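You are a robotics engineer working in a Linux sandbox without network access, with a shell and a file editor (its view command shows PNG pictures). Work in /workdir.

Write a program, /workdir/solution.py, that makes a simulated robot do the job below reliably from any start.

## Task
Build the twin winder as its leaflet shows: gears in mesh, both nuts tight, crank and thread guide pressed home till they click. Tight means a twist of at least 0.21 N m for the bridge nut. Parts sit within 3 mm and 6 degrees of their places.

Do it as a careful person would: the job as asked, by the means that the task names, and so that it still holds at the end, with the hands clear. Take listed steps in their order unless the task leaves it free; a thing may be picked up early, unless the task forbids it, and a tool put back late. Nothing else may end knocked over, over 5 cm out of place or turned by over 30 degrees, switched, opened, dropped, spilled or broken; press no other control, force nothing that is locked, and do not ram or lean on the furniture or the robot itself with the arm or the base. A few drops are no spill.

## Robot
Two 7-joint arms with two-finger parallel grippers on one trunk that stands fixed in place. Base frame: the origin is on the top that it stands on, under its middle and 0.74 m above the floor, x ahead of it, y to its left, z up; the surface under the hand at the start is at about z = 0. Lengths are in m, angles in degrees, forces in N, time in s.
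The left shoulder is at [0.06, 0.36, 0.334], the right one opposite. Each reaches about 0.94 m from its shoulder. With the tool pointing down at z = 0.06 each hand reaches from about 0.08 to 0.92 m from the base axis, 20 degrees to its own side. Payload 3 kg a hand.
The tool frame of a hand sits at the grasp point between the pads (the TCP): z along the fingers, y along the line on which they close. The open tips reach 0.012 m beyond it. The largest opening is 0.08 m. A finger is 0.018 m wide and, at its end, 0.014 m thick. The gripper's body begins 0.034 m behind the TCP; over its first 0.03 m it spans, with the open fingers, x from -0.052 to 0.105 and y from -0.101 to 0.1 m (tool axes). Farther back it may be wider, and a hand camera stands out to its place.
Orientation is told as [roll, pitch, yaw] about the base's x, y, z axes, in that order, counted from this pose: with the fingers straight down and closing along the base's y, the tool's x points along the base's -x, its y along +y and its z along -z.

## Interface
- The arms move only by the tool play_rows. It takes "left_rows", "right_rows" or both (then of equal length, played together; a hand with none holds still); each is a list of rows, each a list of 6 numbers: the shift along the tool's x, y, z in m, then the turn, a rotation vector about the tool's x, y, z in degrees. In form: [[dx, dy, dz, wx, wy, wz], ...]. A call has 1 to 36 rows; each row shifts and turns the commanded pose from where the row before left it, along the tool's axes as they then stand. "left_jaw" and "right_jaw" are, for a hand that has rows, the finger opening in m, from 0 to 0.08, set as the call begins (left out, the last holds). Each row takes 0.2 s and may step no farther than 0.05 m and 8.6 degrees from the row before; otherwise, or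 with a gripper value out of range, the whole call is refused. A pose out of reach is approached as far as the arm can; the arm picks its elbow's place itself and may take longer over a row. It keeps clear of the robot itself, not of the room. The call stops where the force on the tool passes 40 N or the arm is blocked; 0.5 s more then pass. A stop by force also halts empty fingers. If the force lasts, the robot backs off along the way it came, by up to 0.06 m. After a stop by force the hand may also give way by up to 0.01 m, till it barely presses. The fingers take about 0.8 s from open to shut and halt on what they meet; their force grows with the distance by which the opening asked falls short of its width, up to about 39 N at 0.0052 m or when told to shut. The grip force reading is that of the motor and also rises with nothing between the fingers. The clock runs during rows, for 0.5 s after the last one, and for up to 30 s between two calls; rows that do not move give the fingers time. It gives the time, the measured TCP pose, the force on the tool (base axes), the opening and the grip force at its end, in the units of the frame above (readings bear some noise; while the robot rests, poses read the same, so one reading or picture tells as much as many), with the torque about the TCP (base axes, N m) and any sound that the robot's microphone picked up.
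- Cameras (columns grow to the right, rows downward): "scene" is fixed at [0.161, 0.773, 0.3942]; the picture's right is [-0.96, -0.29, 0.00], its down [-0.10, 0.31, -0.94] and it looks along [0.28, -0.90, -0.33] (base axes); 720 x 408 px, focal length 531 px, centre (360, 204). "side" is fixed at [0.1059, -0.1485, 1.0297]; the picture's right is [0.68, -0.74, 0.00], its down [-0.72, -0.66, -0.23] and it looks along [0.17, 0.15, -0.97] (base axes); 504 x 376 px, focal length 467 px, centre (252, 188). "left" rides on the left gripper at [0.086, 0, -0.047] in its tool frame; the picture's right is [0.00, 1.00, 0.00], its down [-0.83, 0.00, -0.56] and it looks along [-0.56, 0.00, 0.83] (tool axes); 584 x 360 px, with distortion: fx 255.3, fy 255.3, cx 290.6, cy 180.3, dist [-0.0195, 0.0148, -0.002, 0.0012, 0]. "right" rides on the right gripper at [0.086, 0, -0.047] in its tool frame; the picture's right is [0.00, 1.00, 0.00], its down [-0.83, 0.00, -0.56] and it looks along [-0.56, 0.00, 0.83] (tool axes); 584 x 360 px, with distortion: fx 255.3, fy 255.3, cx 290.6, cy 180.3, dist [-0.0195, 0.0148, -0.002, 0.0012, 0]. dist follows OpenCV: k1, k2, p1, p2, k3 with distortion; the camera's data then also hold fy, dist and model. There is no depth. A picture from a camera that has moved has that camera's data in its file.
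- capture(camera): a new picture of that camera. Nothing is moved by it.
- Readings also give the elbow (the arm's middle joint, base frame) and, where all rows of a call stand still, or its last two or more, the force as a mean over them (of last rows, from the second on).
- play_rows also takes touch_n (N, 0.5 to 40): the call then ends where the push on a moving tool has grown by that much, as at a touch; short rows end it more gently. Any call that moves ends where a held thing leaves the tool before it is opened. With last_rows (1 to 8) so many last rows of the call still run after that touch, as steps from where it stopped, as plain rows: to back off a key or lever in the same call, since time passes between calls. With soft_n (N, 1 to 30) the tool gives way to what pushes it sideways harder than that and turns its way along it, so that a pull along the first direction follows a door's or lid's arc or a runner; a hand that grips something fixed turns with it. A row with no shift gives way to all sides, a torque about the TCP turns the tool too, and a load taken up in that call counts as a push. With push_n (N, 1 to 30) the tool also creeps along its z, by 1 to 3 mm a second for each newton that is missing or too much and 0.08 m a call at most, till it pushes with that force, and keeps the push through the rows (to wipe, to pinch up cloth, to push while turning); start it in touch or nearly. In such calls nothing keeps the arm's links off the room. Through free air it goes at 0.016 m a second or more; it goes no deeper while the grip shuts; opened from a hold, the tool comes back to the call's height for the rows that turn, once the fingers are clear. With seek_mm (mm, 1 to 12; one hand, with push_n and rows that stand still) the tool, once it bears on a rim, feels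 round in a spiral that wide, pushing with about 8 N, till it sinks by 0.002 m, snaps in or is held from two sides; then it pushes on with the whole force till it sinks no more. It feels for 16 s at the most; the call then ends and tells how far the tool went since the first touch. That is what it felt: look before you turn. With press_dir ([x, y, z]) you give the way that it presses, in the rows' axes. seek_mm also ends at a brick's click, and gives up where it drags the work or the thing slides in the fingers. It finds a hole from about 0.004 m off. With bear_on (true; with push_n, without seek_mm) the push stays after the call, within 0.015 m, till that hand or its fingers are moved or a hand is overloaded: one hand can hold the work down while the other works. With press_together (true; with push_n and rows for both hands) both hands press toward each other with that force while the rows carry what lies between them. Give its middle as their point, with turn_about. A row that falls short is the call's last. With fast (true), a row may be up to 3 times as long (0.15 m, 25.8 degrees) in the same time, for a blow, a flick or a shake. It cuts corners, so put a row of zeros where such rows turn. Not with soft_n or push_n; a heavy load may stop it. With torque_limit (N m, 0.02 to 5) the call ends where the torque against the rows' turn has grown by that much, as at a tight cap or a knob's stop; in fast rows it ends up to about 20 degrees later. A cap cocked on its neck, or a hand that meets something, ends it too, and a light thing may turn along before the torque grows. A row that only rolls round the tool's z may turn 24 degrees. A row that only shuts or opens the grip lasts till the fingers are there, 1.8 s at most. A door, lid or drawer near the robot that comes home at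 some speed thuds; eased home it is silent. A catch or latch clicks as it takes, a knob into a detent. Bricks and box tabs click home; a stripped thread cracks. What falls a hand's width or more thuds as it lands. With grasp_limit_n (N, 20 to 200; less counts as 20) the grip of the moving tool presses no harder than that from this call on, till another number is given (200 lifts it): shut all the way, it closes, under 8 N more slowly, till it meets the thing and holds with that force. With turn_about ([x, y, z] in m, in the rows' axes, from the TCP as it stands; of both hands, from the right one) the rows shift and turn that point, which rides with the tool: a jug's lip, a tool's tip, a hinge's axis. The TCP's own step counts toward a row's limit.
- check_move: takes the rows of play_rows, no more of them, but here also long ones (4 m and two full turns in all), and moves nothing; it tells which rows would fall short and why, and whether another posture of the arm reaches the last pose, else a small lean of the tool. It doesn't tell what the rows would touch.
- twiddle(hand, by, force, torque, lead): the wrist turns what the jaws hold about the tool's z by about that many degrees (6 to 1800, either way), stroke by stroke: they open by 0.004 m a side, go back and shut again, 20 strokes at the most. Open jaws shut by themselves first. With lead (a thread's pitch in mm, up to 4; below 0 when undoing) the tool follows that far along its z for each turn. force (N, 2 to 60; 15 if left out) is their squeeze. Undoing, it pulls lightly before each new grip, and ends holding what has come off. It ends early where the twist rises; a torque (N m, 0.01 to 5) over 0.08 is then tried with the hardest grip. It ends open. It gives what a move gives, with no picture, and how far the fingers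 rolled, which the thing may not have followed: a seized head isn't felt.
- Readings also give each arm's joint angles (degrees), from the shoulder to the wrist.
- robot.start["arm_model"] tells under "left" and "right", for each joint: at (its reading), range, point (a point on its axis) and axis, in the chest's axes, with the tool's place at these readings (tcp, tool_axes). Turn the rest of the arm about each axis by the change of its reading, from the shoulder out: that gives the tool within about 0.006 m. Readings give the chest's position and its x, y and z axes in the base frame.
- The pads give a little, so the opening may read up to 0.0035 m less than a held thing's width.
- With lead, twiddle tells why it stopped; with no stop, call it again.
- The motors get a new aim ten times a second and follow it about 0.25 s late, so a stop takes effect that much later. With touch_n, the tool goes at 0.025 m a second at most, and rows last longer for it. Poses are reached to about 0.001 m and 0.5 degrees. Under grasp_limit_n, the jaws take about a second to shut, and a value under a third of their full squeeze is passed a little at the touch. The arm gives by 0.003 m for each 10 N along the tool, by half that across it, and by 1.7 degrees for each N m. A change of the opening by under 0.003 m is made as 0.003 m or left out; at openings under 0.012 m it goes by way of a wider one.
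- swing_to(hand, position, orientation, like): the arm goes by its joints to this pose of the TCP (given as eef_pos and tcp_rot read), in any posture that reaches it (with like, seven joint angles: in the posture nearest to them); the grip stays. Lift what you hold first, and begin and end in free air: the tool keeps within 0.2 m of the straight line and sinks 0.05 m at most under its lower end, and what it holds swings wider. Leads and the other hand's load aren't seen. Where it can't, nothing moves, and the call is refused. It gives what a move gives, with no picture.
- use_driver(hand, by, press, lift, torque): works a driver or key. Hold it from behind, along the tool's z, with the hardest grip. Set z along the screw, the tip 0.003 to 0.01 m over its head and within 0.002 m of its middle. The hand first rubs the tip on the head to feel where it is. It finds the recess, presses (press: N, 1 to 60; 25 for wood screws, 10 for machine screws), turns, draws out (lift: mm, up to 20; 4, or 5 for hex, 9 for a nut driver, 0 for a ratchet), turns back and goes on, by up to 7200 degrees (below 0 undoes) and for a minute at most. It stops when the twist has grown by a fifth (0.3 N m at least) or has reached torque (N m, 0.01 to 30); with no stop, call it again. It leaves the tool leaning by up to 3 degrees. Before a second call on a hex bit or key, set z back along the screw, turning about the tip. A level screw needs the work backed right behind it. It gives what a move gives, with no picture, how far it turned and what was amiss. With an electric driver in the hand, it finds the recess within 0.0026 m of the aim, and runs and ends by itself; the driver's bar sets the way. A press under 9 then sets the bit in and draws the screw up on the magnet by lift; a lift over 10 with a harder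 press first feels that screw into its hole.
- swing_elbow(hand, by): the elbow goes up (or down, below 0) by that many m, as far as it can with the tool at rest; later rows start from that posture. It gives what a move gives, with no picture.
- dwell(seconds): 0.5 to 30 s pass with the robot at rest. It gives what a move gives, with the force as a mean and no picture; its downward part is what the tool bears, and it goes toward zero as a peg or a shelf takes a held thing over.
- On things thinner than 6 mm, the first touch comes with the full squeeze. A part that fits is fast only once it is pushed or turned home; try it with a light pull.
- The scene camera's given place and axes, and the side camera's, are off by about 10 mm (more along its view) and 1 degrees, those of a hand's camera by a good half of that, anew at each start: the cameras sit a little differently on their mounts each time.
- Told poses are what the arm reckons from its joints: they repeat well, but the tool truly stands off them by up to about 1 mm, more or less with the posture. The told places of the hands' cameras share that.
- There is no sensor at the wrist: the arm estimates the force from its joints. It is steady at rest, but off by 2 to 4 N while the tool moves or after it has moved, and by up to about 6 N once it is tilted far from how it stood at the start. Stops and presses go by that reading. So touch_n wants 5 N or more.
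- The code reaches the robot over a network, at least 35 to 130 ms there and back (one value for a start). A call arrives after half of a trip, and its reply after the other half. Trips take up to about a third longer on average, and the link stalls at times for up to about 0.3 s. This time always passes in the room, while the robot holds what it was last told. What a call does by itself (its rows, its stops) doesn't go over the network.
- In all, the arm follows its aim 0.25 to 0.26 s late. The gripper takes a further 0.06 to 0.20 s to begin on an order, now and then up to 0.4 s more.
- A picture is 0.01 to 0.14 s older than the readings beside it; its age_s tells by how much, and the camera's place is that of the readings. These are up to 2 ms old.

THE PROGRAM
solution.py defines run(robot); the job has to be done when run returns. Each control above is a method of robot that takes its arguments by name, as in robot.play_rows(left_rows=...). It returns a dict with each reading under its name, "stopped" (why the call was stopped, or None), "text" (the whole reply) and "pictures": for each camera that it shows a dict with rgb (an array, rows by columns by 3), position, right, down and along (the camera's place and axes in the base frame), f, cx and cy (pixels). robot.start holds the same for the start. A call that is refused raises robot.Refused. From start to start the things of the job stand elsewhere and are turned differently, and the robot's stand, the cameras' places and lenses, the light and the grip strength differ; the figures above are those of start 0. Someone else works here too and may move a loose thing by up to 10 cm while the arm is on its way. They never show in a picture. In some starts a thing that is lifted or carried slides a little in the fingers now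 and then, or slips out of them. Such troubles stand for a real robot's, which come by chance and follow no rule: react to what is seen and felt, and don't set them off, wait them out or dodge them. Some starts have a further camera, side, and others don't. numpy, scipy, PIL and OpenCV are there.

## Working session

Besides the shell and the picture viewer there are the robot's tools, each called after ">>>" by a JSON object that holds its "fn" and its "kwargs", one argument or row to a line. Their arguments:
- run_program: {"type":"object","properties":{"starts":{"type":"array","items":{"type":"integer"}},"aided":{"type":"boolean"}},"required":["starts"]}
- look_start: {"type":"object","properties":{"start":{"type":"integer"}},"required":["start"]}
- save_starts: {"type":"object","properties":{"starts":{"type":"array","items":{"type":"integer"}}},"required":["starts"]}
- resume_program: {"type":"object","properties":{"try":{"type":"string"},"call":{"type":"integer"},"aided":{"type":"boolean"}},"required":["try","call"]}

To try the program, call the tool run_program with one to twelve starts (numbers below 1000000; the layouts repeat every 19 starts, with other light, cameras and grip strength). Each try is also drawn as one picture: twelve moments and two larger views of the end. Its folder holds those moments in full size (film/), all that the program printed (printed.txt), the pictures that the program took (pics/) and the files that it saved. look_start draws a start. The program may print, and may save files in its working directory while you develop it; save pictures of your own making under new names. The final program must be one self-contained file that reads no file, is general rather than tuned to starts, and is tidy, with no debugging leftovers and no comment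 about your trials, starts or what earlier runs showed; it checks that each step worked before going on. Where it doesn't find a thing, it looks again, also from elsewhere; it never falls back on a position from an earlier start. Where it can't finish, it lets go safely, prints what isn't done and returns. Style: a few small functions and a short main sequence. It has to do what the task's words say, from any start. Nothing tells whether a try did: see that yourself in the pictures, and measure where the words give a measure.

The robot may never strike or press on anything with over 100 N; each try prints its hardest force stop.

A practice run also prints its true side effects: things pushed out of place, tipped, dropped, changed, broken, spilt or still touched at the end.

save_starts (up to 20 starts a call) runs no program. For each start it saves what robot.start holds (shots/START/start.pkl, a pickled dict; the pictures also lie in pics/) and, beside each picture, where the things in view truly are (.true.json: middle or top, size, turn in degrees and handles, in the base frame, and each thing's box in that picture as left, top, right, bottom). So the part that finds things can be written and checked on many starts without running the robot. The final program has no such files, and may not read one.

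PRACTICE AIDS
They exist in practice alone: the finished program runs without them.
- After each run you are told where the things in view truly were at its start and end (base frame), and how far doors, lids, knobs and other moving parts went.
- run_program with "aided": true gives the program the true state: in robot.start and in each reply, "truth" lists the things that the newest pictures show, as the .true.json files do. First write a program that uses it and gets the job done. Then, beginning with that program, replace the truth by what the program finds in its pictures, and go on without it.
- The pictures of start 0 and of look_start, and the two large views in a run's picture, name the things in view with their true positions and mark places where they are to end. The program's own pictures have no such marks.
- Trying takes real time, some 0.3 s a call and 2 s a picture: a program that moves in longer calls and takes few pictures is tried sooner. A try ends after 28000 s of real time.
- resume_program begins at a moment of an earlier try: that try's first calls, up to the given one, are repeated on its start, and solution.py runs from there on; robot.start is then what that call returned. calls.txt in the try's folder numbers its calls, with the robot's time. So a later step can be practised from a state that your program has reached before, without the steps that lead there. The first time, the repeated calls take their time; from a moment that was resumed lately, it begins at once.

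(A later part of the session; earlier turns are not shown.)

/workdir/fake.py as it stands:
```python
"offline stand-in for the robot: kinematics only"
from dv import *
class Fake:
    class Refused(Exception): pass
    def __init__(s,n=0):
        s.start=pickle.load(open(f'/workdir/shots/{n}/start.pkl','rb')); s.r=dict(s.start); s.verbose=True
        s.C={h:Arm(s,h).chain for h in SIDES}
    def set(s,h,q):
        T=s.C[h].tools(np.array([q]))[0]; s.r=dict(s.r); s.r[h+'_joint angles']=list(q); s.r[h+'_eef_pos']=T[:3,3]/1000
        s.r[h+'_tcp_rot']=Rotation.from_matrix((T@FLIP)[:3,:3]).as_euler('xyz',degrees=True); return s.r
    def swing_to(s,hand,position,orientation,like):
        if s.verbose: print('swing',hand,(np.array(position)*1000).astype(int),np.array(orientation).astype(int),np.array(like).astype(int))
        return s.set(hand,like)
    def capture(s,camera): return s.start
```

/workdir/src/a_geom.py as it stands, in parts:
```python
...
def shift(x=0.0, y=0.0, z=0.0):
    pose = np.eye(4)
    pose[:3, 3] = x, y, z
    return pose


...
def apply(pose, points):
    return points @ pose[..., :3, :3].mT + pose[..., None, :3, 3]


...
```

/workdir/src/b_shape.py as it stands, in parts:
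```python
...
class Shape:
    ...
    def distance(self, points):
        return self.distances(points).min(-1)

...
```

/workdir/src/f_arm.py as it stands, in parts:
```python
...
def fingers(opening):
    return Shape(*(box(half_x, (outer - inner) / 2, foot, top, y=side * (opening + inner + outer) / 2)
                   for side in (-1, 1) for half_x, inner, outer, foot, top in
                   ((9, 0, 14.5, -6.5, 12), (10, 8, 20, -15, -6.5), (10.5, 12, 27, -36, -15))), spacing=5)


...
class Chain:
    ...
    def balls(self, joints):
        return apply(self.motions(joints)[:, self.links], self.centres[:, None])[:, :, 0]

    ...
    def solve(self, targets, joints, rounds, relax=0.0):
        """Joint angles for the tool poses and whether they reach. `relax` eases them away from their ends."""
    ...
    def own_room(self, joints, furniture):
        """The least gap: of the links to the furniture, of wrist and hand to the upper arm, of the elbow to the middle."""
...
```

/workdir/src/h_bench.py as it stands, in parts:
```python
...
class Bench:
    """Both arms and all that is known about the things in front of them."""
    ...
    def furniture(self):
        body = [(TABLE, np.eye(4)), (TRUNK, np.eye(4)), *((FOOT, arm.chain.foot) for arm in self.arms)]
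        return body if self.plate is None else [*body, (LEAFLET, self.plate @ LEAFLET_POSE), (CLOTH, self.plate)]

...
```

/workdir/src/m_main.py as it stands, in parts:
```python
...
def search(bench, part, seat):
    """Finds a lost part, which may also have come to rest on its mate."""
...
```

```bash
cd /workdir && cat > t24.py <<'E'
from harness import *
import fake
b=Bench(fake.Fake(2)); L,R=b.arms
out=pickle.load(open('runs/024_start2/probe.pkl','rb'))
for side,phi,slant,yaw,tool,d,q,qo,text in out:
    a=b.arms[SIDES.index(side)]
    m=re.search(r'\(row (\d+): (.*?); short by ([\d.]+)',text)
    if not m or 'body' not in m[2]: continue
    k=int(m[1]); s=(k-1)*6-float(m[3])*1000 if k>1 else 0
    T=shift(*-d*s)@shift(z=-160+(k==1)*float(m[3])*1000)@tool
    q2,ok=a.chain.solve(T[None],q[None],20)
    p=np.r_[apply(T,PALM.points[:3].T),apply(T,fingers(30).points[:3].T)]
    dd=TRUNK.distance(p); i=dd.argmin()
    print(phi,slant,yaw,'k',k,'r',int(norm(T[:2,3])),'d',int(dd[i]),p[i].astype(int),'h',apply(inv(T),p[i:i+1])[0].astype(int),'own',int(a.chain.own_room(q2,b.furniture())[0]))
E
python3 t24.py | tr -s ' ' | sed 's/\[ /[/g'
```

```text
0 0 0 k 21 r 137 d -15 [59 -7 92] h [77 -7 -62] own 58
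0 0 45 k 25 r 110 d -14 [49 17 90] h [31 55 -60] own 23
0 0 90 k 21 r 134 d -15 [34 0 64] h [0 100 -34] own 56
0 0 135 k 29 r 86 d -14 [54 11 90] h [-31 13 -60] own 23
0 0 180 k 29 r 87 d -14 [56 -13 90] h [-31 13 -60] own 24
0 0 225 k 30 r 83 d -16 [28 22 63] h [-23 -54 -34] own 20
0 0 270 k 21 r 136 d -15 [34 0 64] h [0 -102 -34] own 57
0 0 315 k 29 r 86 d -14 [44 2 90] h [30 -27 -60] own 23
0 20 0 k 29 r 89 d -14 [32 -7 93] h [76 -7 -40] own 30
0 20 45 k 30 r 81 d -14 [56 12 93] h [22 40 -51] own 23
0 20 90 k 27 r 101 d -11 [18 0 96] h [0 100 -34] own 64
0 20 135 k 30 r 81 d -14 [56 -12 93] h [-22 40 -51] own 29
0 20 180 k 32 r 70 d -15 [61 13 92] h [-28 -13 -56] own 13
0 20 225 k 30 r 82 d -14 [57 12 93] h [-23 -40 -51] own 23
0 20 270 k 26 r 106 d -11 [24 0 96] h [0 -100 -34] own 48
0 20 315 k 30 r 81 d -14 [56 -13 93] h [22 -40 -51] own 24
0 35 0 k 33 r 62 d -12 [-7 7 128] h [114 7 -40] own 51
0 35 45 k 30 r 82 d -9 [57 22 89] h [23 54 -34] own 68
0 35 135 k 30 r 81 d -11 [65 20 88] h [-46 18 -38] own 66
0 35 180 k 33 r 63 d -15 [44 -12 91] h [-51 12 -39] own 52
0 35 225 k 30 r 82 d -10 [66 -19 88] h [-47 -19 -39] own 67
0 35 270 k 29 r 86 d -10 [50 21 97] h [20 -67 -34] own 71
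0 35 315 k 30 r 81 d -9 [55 -22 89] h [22 -54 -34] own 66
-30 0 0 k 20 r 142 d -10 [18 -25 69] h [114 7 -40] own 50
-30 0 45 k 22 r 130 d -14 [49 -2 90] h [31 83 -60] own 41
-30 0 90 k 21 r 134 d -15 [25 -17 64] h [-15 102 -34] own 48
-30 0 135 k 30 r 79 d -16 [-13 -3 194] h [-67 59 -164] own 6
-30 0 180 k 29 r 87 d -14 [60 6 90] h [-30 -41 -60] own 13
-30 0 225 k 29 r 88 d -15 [32 -4 64] h [-23 -54 -34] own 14
-30 0 270 k 21 r 134 d -15 [26 -18 64] h [15 -101 -34] own 48
-30 0 315 k 31 r 77 d -15 [55 -14 92] h [27 0 -62] own 5
-30 20 0 k 29 r 91 d -12 [27 -19 94] h [76 7 -39] own 36
-30 20 45 k 29 r 85 d -11 [34 15 87] h [23 81 -33] own 30
-30 20 90 k 25 r 109 d -14 [41 -10 90] h [-23 81 -34] own 57
-30 20 135 k 30 r 81 d -13 [56 -5 94] h [-52 12 -52] own 37
-30 20 180 k 32 r 68 d -15 [51 -11 91] h [-35 -19 -52] own 17
-30 20 225 k 29 r 84 d -11 [33 16 87] h [-22 -81 -34] own 30
-30 20 270 k 25 r 109 d -13 [29 -5 94] h [22 -95 -33] own 50
-30 20 315 k 30 r 80 d -11 [46 19 87] h [76 -7 -39] own 24
-30 35 0 k 33 r 65 d -17 [-7 -1 128] h [114 7 -40] own 42
-30 35 45 k 29 r 85 d -14 [55 0 93] h [21 68 -34] own 56
-30 35 90 k 30 r 85 d -13 [58 -12 89] h [-23 54 -34] own 56
-30 35 135 k 31 r 78 d -12 [59 -14 88] h [-47 19 -39] own 50
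-30 35 180 k 33 r 64 d -15 [40 -13 92] h [-52 -12 -39] own 41
-30 35 225 k 29 r 86 d -13 [56 0 94] h [-21 -68 -34] own 56
-30 35 270 k 29 r 88 d -13 [60 -13 89] h [22 -54 -34] own 57
-30 35 315 k 31 r 78 d -11 [60 15 96] h [76 -7 -40] own 50
15 0 0 k 21 r 137 d -15 [59 10 91] h [77 -6 -62] own -1
15 0 45 k 30 r 84 d -15 [51 -15 91] h [47 7 -62] own 14
15 0 90 k 21 r 135 d -15 [33 10 64] h [0 100 -34] own -3
15 0 135 k 30 r 84 d -15 [33 -12 64] h [-23 54 -34] own 14
15 0 180 k 29 r 87 d -14 [57 2 90] h [-31 13 -60] own 13
15 0 225 k 30 r 83 d -15 [21 29 64] h [-22 -54 -33] own 16
15 0 270 k 21 r 135 d -16 [31 9 63] h [0 -102 -34] own 54
15 0 315 k 27 r 99 d -15 [41 -6 91] h [31 -55 -60] own -12
15 20 0 k 29 r 91 d -14 [29 16 93] h [76 7 -40] own -12
15 20 45 k 30 r 80 d -11 [64 20 96] h [23 27 -57] own -19
15 20 90 k 26 r 103 d -13 [43 -11 89] h [23 81 -34] own -1
15 20 135 k 30 r 80 d -14 [57 2 93] h [-23 40 -51] own -20
15 20 180 k 32 r 69 d -14 [57 -3 90] h [-35 19 -52] own -29
15 20 225 k 30 r 82 d -13 [61 -12 94] h [-53 -12 -52] own -16
15 20 270 k 26 r 104 d -14 [43 -11 90] h [-22 -81 -33] own 62
15 20 315 k 30 r 81 d -14 [57 2 93] h [23 -40 -51] own -19
15 35 0 k 33 r 65 d -14 [-6 5 128] h [114 7 -39] own 20
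15 35 45 k 30 r 83 d -2 [60 29 84] h [22 40 -34] own 37
15 35 135 k 30 r 83 d -13 [61 -6 89] h [-22 54 -33] own 38
15 35 180 k 33 r 62 d -15 [40 11 92] h [-53 0 -39] own 18
15 35 225 k 30 r 81 d -8 [68 -1 89] h [-47 -19 -39] own 39
15 35 315 k 30 r 82 d -13 [55 -18 94] h [22 -68 -34] own 35
45 0 90 k 25 r 115 d -16 [12 32 63] h [22 81 -34] own -56
45 0 135 k 23 r 126 d -16 [31 3 63] h [-15 101 -34] own -50
45 0 315 k 16 r 165 d -5 [65 26 85] h [7 -103 -56] own -17
45 20 90 k 27 r 97 d -10 [3 21 95] h [22 95 -34] own -2
45 35 90 k 29 r 85 d -4 [34 27 96] h [23 68 -34] own 33
45 35 135 k 29 r 86 d -12 [42 19 93] h [-20 68 -34] own 33
```

```bash
cd /workdir && cat > t25.py <<'E'
from harness import *
import fake
b=Bench(fake.Fake(2)); L,R=b.arms
for f,sel in (('023',lambda o:o[1]==85 and o[0]=='left'),('024',lambda o:o[1]==45 or o[1]<-50)):
  for o in pickle.load(open(f'runs/{f}_start2/probe.pkl','rb')):
    if not sel(o): continue
    side,phi,slant,yaw,tool,d,q,qo,text=o
    a=b.arms[SIDES.index(side)]
    m=re.search(r'\(row (\d+): (.*?); short by ([\d.]+)(.*)',text)
    if not m: continue
    k=int(m[1]); s=(k-1)*6-float(m[3])*1000 if k>1 else 0
    T=shift(*-d*s)@shift(z=-160+(k==1)*float(m[3])*1000)@tool
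    q2,ok=a.chain.solve(T[None],q[None],20); B=a.chain.balls(q2)[0]; i=(TRUNK.distance(B)-a.chain.radii).argmin()
    print(phi,slant,yaw,k,m[2][-6:],T[:3,3].astype(int),q.astype(int),q2[0].astype(int),i,B[i].astype(int),m[4][18:45])
E
python3 t25.py | tr -s ' ' | sed 's/\[ /[/g'
```

```text
85 0 0 1 s body [84 -71 160] [105 -6 -18 149 -3 36 -185] [105 -1 -19 150 -1 31 -187] 14 [80 16 367] ; no clear posture reaches 
85 0 45 1 s body [85 -71 160] [100 -6 -14 149 -2 36 -141] [100 -1 -14 150 0 31 -143] 14 [80 15 367] ; no clear posture reaches 
85 0 90 1 s body [85 -71 160] [103 -6 -17 149 -3 36 -96] [103 -1 -17 150 -1 31 -97] 14 [81 16 367] ; no clear posture reaches 
85 0 180 1 s body [85 -70 159] [104 -6 -18 149 -3 36 -5] [105 -1 -18 150 -1 31 -7] 14 [81 17 366] ; no clear posture reaches 
85 0 270 1 s body [85 -71 160] [108 -6 -21 149 -4 36 84] [108 -1 -22 150 -1 31 82] 14 [81 16 366] ; no clear posture reaches 
85 0 315 1 s body [84 -70 99] [-12 40 96 145 -52 54 -196] [6 35 71 145 -60 39 -191] 16 [84 -70 269] ; no clear posture reaches 
85 20 0 1 s body [85 -71 111] [96 -9 -9 162 8 7 -196] [55 8 33 160 17 -8 -204] 14 [61 77 278] ; no clear posture reaches 
85 20 45 2 ulder) [85 -74 30] [96 -9 -9 162 8 7 -151] [77 26 6 155 -3 -21 -143] 14 [85 78 195] ; no clear posture reaches 
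85 20 90 3 ulder) [84 -75 29] [98 -9 -11 162 8 7 -106] [78 26 5 155 -5 -22 -96] 16 [90 -16 189] ; no clear posture reaches 
85 20 135 1 s body [85 -71 114] [97 -9 -10 162 7 7 -60] [59 7 23 161 -7 -8 -50] 16 [89 -13 274] ; no clear posture reaches 
85 20 180 1 s body [84 -71 77] [97 -9 -10 161 8 7 -15] [73 15 9 159 -6 -14 -5] 16 [89 -13 236] ; no clear posture reaches 
85 20 225 1 s body [85 -71 82] [100 -9 -14 162 6 7 30] [74 14 6 159 -12 -14 43] 16 [90 -12 241] ; no clear posture reaches 
85 20 270 1 osture [85 -71 149] [86 -9 3 161 17 7 67] [94 0 0 159 37 0 51] 14 [41 68 320] ; no clear posture reaches 
85 20 315 1 s body [85 -71 117] [-26 27 101 156 -65 21 -188] [24 14 46 151 -81 1 -170] 16 [89 -13 276] ; no clear posture reaches 
45 0 90 25 s body [81 81 29] [75 11 2 126 0 42 -31] [82 22 3 145 -5 12 -18] 13 [3 -7 237] ; no clear posture reaches 
45 0 135 23 s body [88 89 29] [74 11 3 126 0 41 -76] [81 22 3 144 -5 12 -64] 13 [9 0 236] ; no clear posture reaches 
45 0 315 16 s body [116 117 29] [91 11 -13 126 4 42 99] [91 25 -6 138 10 16 100] 13 [17 52 236] ; no clear posture reaches 
45 20 90 27 s body [68 69 30] [70 17 3 116 17 60 -47] [74 22 10 141 30 28 -53] 13 [27 67 265] ; no clear posture reaches 
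45 35 90 29 s body [60 61 30] [67 23 1 108 26 74 -53] [72 25 8 136 39 44 -64] 13 [73 101 264] ; no clear posture reaches 
45 35 135 29 s body [61 61 29] [67 23 2 108 25 74 -98] [72 25 8 136 39 44 -109] 13 [73 101 264] ; no clear posture reaches 
```

```bash
cd /workdir && ./lg 15 022 | grep -B22 -m1 "SETBACK" | cut -c1-230; ./lg 15 022 | grep "on mate"; echo; grep -h "pressed" runs/022*/log.txt | cut -c1-30 | tr -s ' ' | tr '\n' ';'
```

```text
 hand [-0.61 0.46 0. -0.02 -0.19 0. ] 0.65
 plate [-0.08 -0.02 0.03]
 want [317.46 -40.17 38.33]
 #105 t211.4 w424 play_ r {touch_n: 7} [317.3 -39.5 46.6] F [-0.1, 0.0, 2.5] gap 15.0 STOP 7: touch
 height 9.3
 #106 t220.2 w461 play_ r {push_n: 10, seek_mm: 3} [316.3 -34.8 41.6] F [-0.9, 0.1, 1.9] gap 15.0 went: [-0.0012, 0.0043, -0.0045] | STOP 4: it sank and bears again, or is held from two sides
 height 4.3
 #107 t225.6 w485 play_ r {push_n: 8} [316.5 -34.6 41.4] F [-1.7, -0.8, 7.6] gap 15.0 
 height 4.1
 #108 t231.0 w507 play_ r {push_n: 20} [316.4 -33.5 37.8] F [-3.4, -3.5, 20.2] gap 15.0 
 height 0.5
 #109 t232.9 w512 play_ r {right_jaw: 0.023} [316.4 -33.5 37.7] F [1.3, -0.4, 1.8] gap 23.0 
 #110 t235.1 w514 play_ r [315.6 -34.7 167.9] F [-2.5, 1.8, 1.8] gap 23.0 
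 #111 t236.2 w515 swing r [317.5 -40.1 175.2] F [-0.8, -0.1, 3.1] gap 23.0 
 #112 t238.0 w517 play_ r {right_jaw: 0.0} [317.9 -40.3 69.3] F [0.6, 2.7, 0.1] gap 0.0 
 #113 t239.2 w519 play_ r [318.4 -39.6 52.6] F [-1.7, -0.8, 8.5] gap 0.0 
 #114 t241.6 w527 play_ r {touch_n: 28} [318.3 -39.4 52.4] F [-0.7, -0.3, 4.1] gap 0.0 STOP 9: touch
 pressed 8.4 
 #115 t242.4 w530 play_ r [318. -39.4 52.1] F [1.1, 0.4, 8.5] gap 0.0 
 #116 t245.2 w540 play_ r {touch_n: 35} [318.5 -39.2 52.3] F [-1.0, 1.4, 2.3] gap 0.0 | STOP 11: the force on the tool passed its limit at 46 N (the readings are from after the stop)
 pressed 8.3 
 #117 t247.1 w543 play_ r [318. -39.8 173.5] F [-0.9, 1.9, 1.2] gap 0.0 
SETBACK the bush is not home
on mate 0.46 [-1.11 -0.31 0. ] 6

 pressed 1.9 ; pressed 1.8 ; pressed 1.5 ; pressed 1.7 thud; pressed 0.1 ; pressed 0.1 ; pressed 1.7 ; pressed 8.4 ; pressed 8.3 ; pressed 0.7 ; pressed 0.6 ; pressed 0.5 ; pressed 0.5 ; pressed 0.9 ; pressed 1.0 ; pressed 1.0 ; pressed 0.7 ; pressed 0.8 ; pressed 0.9 ; pressed 0.9 ; pressed 3.8 ; pressed 3.8 ; pressed 0.6 ; pressed 0.3 ; pressed 0.4 ; pressed 0.6 ; pressed 0.4 ; pressed 0.9 ; pressed 0.3 ; pressed 0.4 ; pressed 0.2 ; pressed 0.5 snap; pressed 0.2 ; pressed 0.3 ; pressed 0.0 ; pressed -0.0 ; pressed 0.6 snap;
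```

```bash
cd /workdir && cat > ins <<'E'
#!/usr/bin/env python3
import sys,re,glob,numpy as np
for d in sorted(glob.glob(f'/workdir/runs/{sys.argv[1]}_start*')):
    L=[l for l in open(d+'/log.txt') if ' capture ' not in l]; kind=''; out=[]
    V=lambda l:np.array(re.search(r'\[([^\]]*)\]',l)[1].split(),float)
    for i,l in enumerate(L):
        if l.startswith('plan'): kind=l[5:l.index('[')].split()[-1]+('/'+re.search(r'slant \d+ (\d+)',l)[1])
        if l.startswith('  want'):
            hs=[];j=i+1;e=None
            while j<len(L) and ('height' in L[j] or 'push_n' in L[j] or 'touch_n' in L[j] or not hs):
                if 'height' in L[j]: hs.append(L[j].split()[1])
                if 'seek_mm' in L[j]: hs.append('S'+str((V(L[j])-V(l))[:2].round(1)))
                if 'touch_n' in L[j] and e is None: e=(V(L[j])-V(l))[:2]
                j+=1
            if len(sys.argv)>2 or any('S' in h for h in hs) or (hs and float(hs[-1])>2 and 'nut' not in kind): out.append(f"{kind} e{np.linalg.norm(e):.1f} {' '.join(hs)}")
    print(d[14:],'; '.join(out))
E
chmod +x ins; ./ins 022 all | tr -s ' '; ls runs/022_start15/m1[0-4]*
```

```text
022_start0 bush/0 e1.8 7.7 2.0 -0.3; bush/0 e1.6 6.9 2.7 -0.1; bush/0 e1.8 6.1 -0.4; bush/0 e1.3 -0.0; gear/7 e1.1 -0.3; gear/0 e1.7 0.0; gear/135 e0.2 0.4; gear/7 e1.4 0.6; spacer/0 e0.7 -0.1; spacer/0 e1.1 -0.1
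022_start15 bush/0 e0.4 1.4 1.3 -0.3; bush/0 e0.7 9.3 S[-1.2 5.4] 4.3 4.1 0.5
022_start16 bush/0 e0.8 6.1 1.6 -1.4; bush/0 e0.1 -0.1; bush/0 e0.6 5.9 -1.1; bush/0 e0.3 -0.1; gear/0 e1.0 0.0; gear/14 e0.3 -0.3; gear/0 e0.3 -0.5; gear/7 e0.3 -0.4
022_start17 
022_start18 bush/7 e0.9 -0.3; bush/7 e0.2 -0.2; bush/0 e1.1 6.8 0.0; bush/0 e0.9 -0.3; gear/7 e0.5 -0.1; gear/0 e0.2 0.1; gear/0 e0.7 -0.1; gear/14 e0.8 1.0 0.8; spacer/0 e0.5 -0.4; spacer/0 e0.5 -0.0; bar/12 e0.2 0.3; nut/0 e0.4 7.5; nut/7 e0.5 7.0
022_start2 bush/0 e1.0 5.4 1.6 -1.3; bush/0 e0.4 -0.0; bush/0 e0.4 -0.4; bush/0 e0.2 -0.2; gear/0 e0.3 11.6 -0.1; gear/7 e0.6 0.0; gear/0 e0.6 -0.5; gear/7 e0.2 0.7; spacer/0 e0.3 -0.3; spacer/0 e0.2 0.3; bar/12 e0.2 11.1 0.2; nut/0 e0.3 7.7; nut/0 e0.2 7.6; guide/82 e0.4 1.7; reel/0 e0.3 -0.1; reel/0 e1.3 1.8 1.6 1.3; bobbin/0 e0.4 0.6; bobbin/105 e0.7 1.1 0.7; crank/90 e0.7 1.1
runs/022_start15/m104.jpg
runs/022_start15/m133.jpg
```

```bash
cd /workdir && grep "^mount\|^plate" runs/022_start{15,0,16,18,2}/log.txt | cut -c9-140| tr -s ' '; ./lg 15 022 | grep -B34 -m1 "SETBACK" | head -12| cut -c1-200; ls runs/022_start15/pics | grep png | sed -n '36,50p' | tr '\n' ' '; python3 -c "
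import cv2,glob,numpy as np
a=cv2.imread('runs/022_start15/m104.jpg')[330:720,380:800]
f=sorted(glob.glob('runs/022_start15/pics/*.png'))
f=[x for x in f if 'left' in x or 'right' in x][44:48]
print(f)
cv2.imwrite('v/a.jpg',np.hstack([a]+[cv2.resize(cv2.imread(x)[105:235,227:357],(390,390),interpolation=cv2.INTER_CUBIC) for x in f[:3]]))"
```

```text
_start15/log.txt:mount [ 7.17 -2.91 4.92 -0.46 0.02 0.35] [0. 0. 0.25]
_start15/log.txt:mount [ 5.2 4.67 -7.66 -0.44 -0. 0.09] [-0.21 -0.33 1.03]
_start15/log.txt:plate [339.58 -20.1 0. 0. 0. -0.06]
_start16/log.txt:mount [ 4.45 -3.23 1.56 0.06 0.05 0.05] [0. 0. 0.4]
_start16/log.txt:mount [ -3.7 0.04 -18.06 -0.2 0.14 0.11] [ 0.4 0.19 -0.15]
_start16/log.txt:plate [290.42 -69.81 0. 0. 0. 0.31]
_start18/log.txt:mount [2.76 3.83 3.83 0. 0.15 0.33] [0. 0. 0.25]
_start18/log.txt:mount [-4.45 -2.76 -4.76 -0.44 -0.22 0.02] [ 0.3 -0.34 0.55]
_start18/log.txt:plate [ 340.46 -119.95 0. 0. 0. 0.03]
 #94 t191.2 w388 play_ r [317. -69.3 173.2] F [-1.2, 0.2, 2.9] gap 0.0 
== CHECKPOINT 94 bush
plan bush [491. 140. 9.] 0 seat 0 1.2 right slant 0 0 at [ 0. -0. 24.] 30 [ 49 29 0 101 0 49 65]
 #95 t196.1 w394 swing r [490.8 140.3 174.9] F [-0.4, -0.5, -0.6] gap 0.0 
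 #97 t197.8 w396 play_ r {right_jaw: 0.03} [490.8 140.4 69.3] F [-0.9, -0.1, 2.4] gap 29.9 
 locate 0.76 [ 0.17 0.1 -0. ] [ 0. -0. 0.]
 #99 t200.4 w400 play_ r {touch_n: 9} [492. 140.5 31.1] F [-2.7, -0.4, 0.5] gap 29.9 
 #100 t202.0 w405 play_ r {right_jaw: 0.0} [492. 140.6 31.2] F [-2.8, -0.3, 0.5] gap 14.8 
 #101 t204.2 w409 play_ r [491.2 140. 173.7] F [-0.7, 2.0, -0.6] gap 14.8 
 #102 t207.8 w416 swing r [317.4 -39.6 174.9] F [-0.3, -0.5, -0.1] gap 14.8 
 #103 t209.2 w418 play_ r [316.9 -39.7 57.1] F [0.6, 0.7, 0.7] gap 14.8 
 free [-0.75 0.45 0.33 -0.05 -0.7 -0. ]
083_right.png 086_right.png 088_right.png 090_right.png 094_right.png 096_right.png 103_right.png 118_right.png 120_right.png 127_right.png 145_right.png 148_right.png 150_right.png 152_right.png 154_right.png ['runs/022_start15/pics/148_right.png', 'runs/022_start15/pics/150_right.png', 'runs/022_start15/pics/152_right.png', 'runs/022_start15/pics/154_right.png']
```

View /workdir/v/a.jpg

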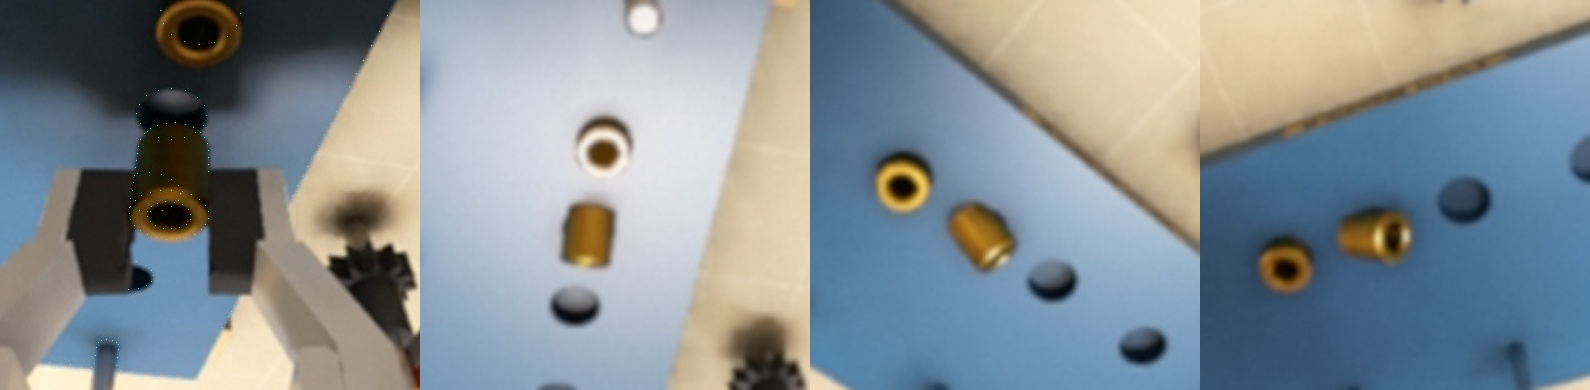

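```bash
cd /workdir && cat > hs <<'E'
#!/usr/bin/env python3
import sys,re,glob,numpy as np,collections
S=collections.defaultdict(list)
for d in sorted(glob.glob(f'/workdir/runs/{sys.argv[1]}_start*')):
    for l in open(d+'/log.txt'):
        if l.startswith('plan'): kind=l[5:l.index('[')].strip()
        if l.startswith('  hand'):
            v=np.array(re.search(r'\[([^\]]*)\]',l)[1].split(),float); S[kind,'hand'].append(float(l.split()[-1]))
            if abs(v[:3]).max()>2 or abs(v[3:5]).max()>3: print(d[14:],kind,v.round(1),l.split()[-1])
        if l.startswith('  seated'): S[kind,'seated'].append(float(l.split()[-1]))
        if l.startswith('  locate'): S[kind,'loc'].append(float(l.split()[1]))
for w in ('hand','seated','loc'): print(w,'; '.join(f'{k[0]} {sorted(v)[:2]} {np.median(v):.2f}' for k,v in S.items() if k[1]==w))
E
chmod +x hs; ./hs 022; ./lg 0 022 | grep -A14 "^plan bar" | cut -c1-170 | head -16;  ./lg 0 022 | grep "^found\|^part bar"; ./lg 15 022 | grep "^found"; cat t20.py
```

```text
hand bush [0.63, 0.64] 0.69; spindle gear [0.65, 0.65] 0.67; idler gear [0.45, 0.64] 0.66; big gear [0.37, 0.55] 0.57; spacer [0.32, 0.35] 0.37; bar [0.76, 0.77] 0.77; nut [0.69, 0.7] 0.72; guide [0.54, 0.63] 0.63; red reel [0.54] 0.54; green reel [0.6] 0.60; red bobbin [0.6] 0.60; green bobbin [0.58, 0.78] 0.68; crank [0.43, 0.66] 0.55
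seated spindle gear [0.49, 0.61] 0.73; idler gear [0.41, 0.46] 0.60; big gear [0.49, 0.55] 0.57; bar [0.62, 0.8] 0.71
loc bush [0.74, 0.76] 0.80; spindle gear [0.65, 0.67] 0.74; idler gear [0.68, 0.75] 0.76; big gear [0.69, 0.73] 0.77; spacer [0.08, 0.09] 0.79; bar [0.84, 0.85] 0.85; nut [0.77, 0.78] 0.79; guide [0.64, 0.67] 0.69; red reel [0.68] 0.68; green reel [0.69] 0.69; red bobbin [0.8] 0.80; green bobbin [0.76, 0.77] 0.77; crank [0.67, 0.71] 0.69
plan bar [464. -20. 19.] 0 seat 0 5.0 left slant 13 12 at [ -1. -20. 13.] 46 [ 55 12 -8 130 -15 28 -30]
 #213 t392.8 w758 swing l [454.6 -40. 174.4] F [-1.2, -1.7, -1.7] gap 13.3 
 #215 t394.2 w760 play_ l {left_jaw: 0.046} [455.2 -39.7 67.7] F [-0.5, 0.2, 0.0] gap 46.1 
 locate 0.85 [0.3 0.09 0.06] [-0.03 -0. -0.04]
 #217 t396.8 w762 play_ l {touch_n: 9} [463.6 -40.4 30.7] F [1.1, -0.2, -1.3] gap 46.1 
 #218 t398.2 w766 play_ l {left_jaw: 0.0} [463.6 -40.3 30.7] F [1.5, -0.2, -1.4] gap 32.5 
 #219 t399.5 w768 play_ l [463.5 -39.7 100.9] F [0.6, -0.4, -0.2] gap 0.0 | STOP 4: the held thing left the tool
SETBACK the bar is not in the fingers
 #220 t401.1 w769 play_ l [450.4 -39.4 175.2] F [-0.2, 0.6, -0.9] gap 0.0 
 #221 t404.0 w771 swing l [498.3 -26.7 173.3] F [0.6, 0.4, -0.1] gap 0.0 
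 #223 t406.4 w774 swing l [470.2 -2.6 174.1] F [0.1, 0.0, -0.3] gap 0.0 
 #225 t408.7 w776 swing l [434.7 -15.5 173.1] F [1.4, -0.7, -2.3] gap 0.0 
 #227 t411.1 w778 swing l [427.8 -53.1 173. ] F [0.2, 0.9, 1.1] gap 0.0 
 #229 t413.0 w780 swing l [444.3 -72.5 173.2] F [-0.3, -2.3, -1.6] gap 0.0 
 #231 t420.5 w785 swing l [491.7 -63.7 173.4] F [-0.6, -0.5, -0.1] gap 0.0 
part bar [464.29 -20.37 18.92 -0.02 -0.02 -0.04] 0
found bush [436.74 146.88 8.79 0. -0. 0. ] 0.7472585554024096
found bar [469.25 -19.58 18.85 -0. -0.03 179.85] 0.7660948385084669
found bush [316.8 -30.19 26.8 84.12 68.61 -49.41] 0.6192839712775281
from fake import *
for n in map(int,sys.argv[1:]):
    b=Bench(Fake(n)); b.plate,L,i,place=pickle.load(open(f'v/fail{n}.pkl','rb')); b.parts=[Part(k) for k,_ in L]
    for p,(_,q) in zip(b.parts,L): p.pose=q
    p=b.parts[i]; print(n,p.kind,P(inv(b.plate)@p.pose),'axis',p.pose[:3,2],[(x.kind,(inv(b.plate)@x.pose)[:3,3].round()) for x in b.parts if x is not p and norm(x.pose[:2,3]-p.pose[:2,3])<110])
    for r,h in enumerate(HOLDS[p.kind]):
        g,c=grips_on(p,p.pose,h,2000)
        if len(g):
            cl=np.array([clearance(hand_at(p.pose@g,h[3]+7),[s],6.) for s in b.things(p)+b.furniture()]); k=cl.min(0).argmax()
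            print(r,len(g),c.min().round(1),'best room',cl.min(0).max().round(1),cl[:,k].argmin(),np.bincount(cl.argmin(0)))
    G=sorted(grasps_of(b,p,2000),key=lambda g:g.cost)
    if G:
        T=p.pose@np.array([g.tool for g in G]); print([round(g.cost,1) for g in G[:10]])
        for a in b.arms:
            c,q=strain(b,a,T,STANDOFF); k=np.argsort(c)[:4]; print(a.side,len(G),c[k],q[k].astype(int),180-tilt_of(T[k]))
            c,q=b.postures(a,T[:,None],a.other.rest(T[0])); k=np.argsort(c)[:4]; print(' low only',c[k],q[k].astype(int),180-tilt_of(T[k]))
```

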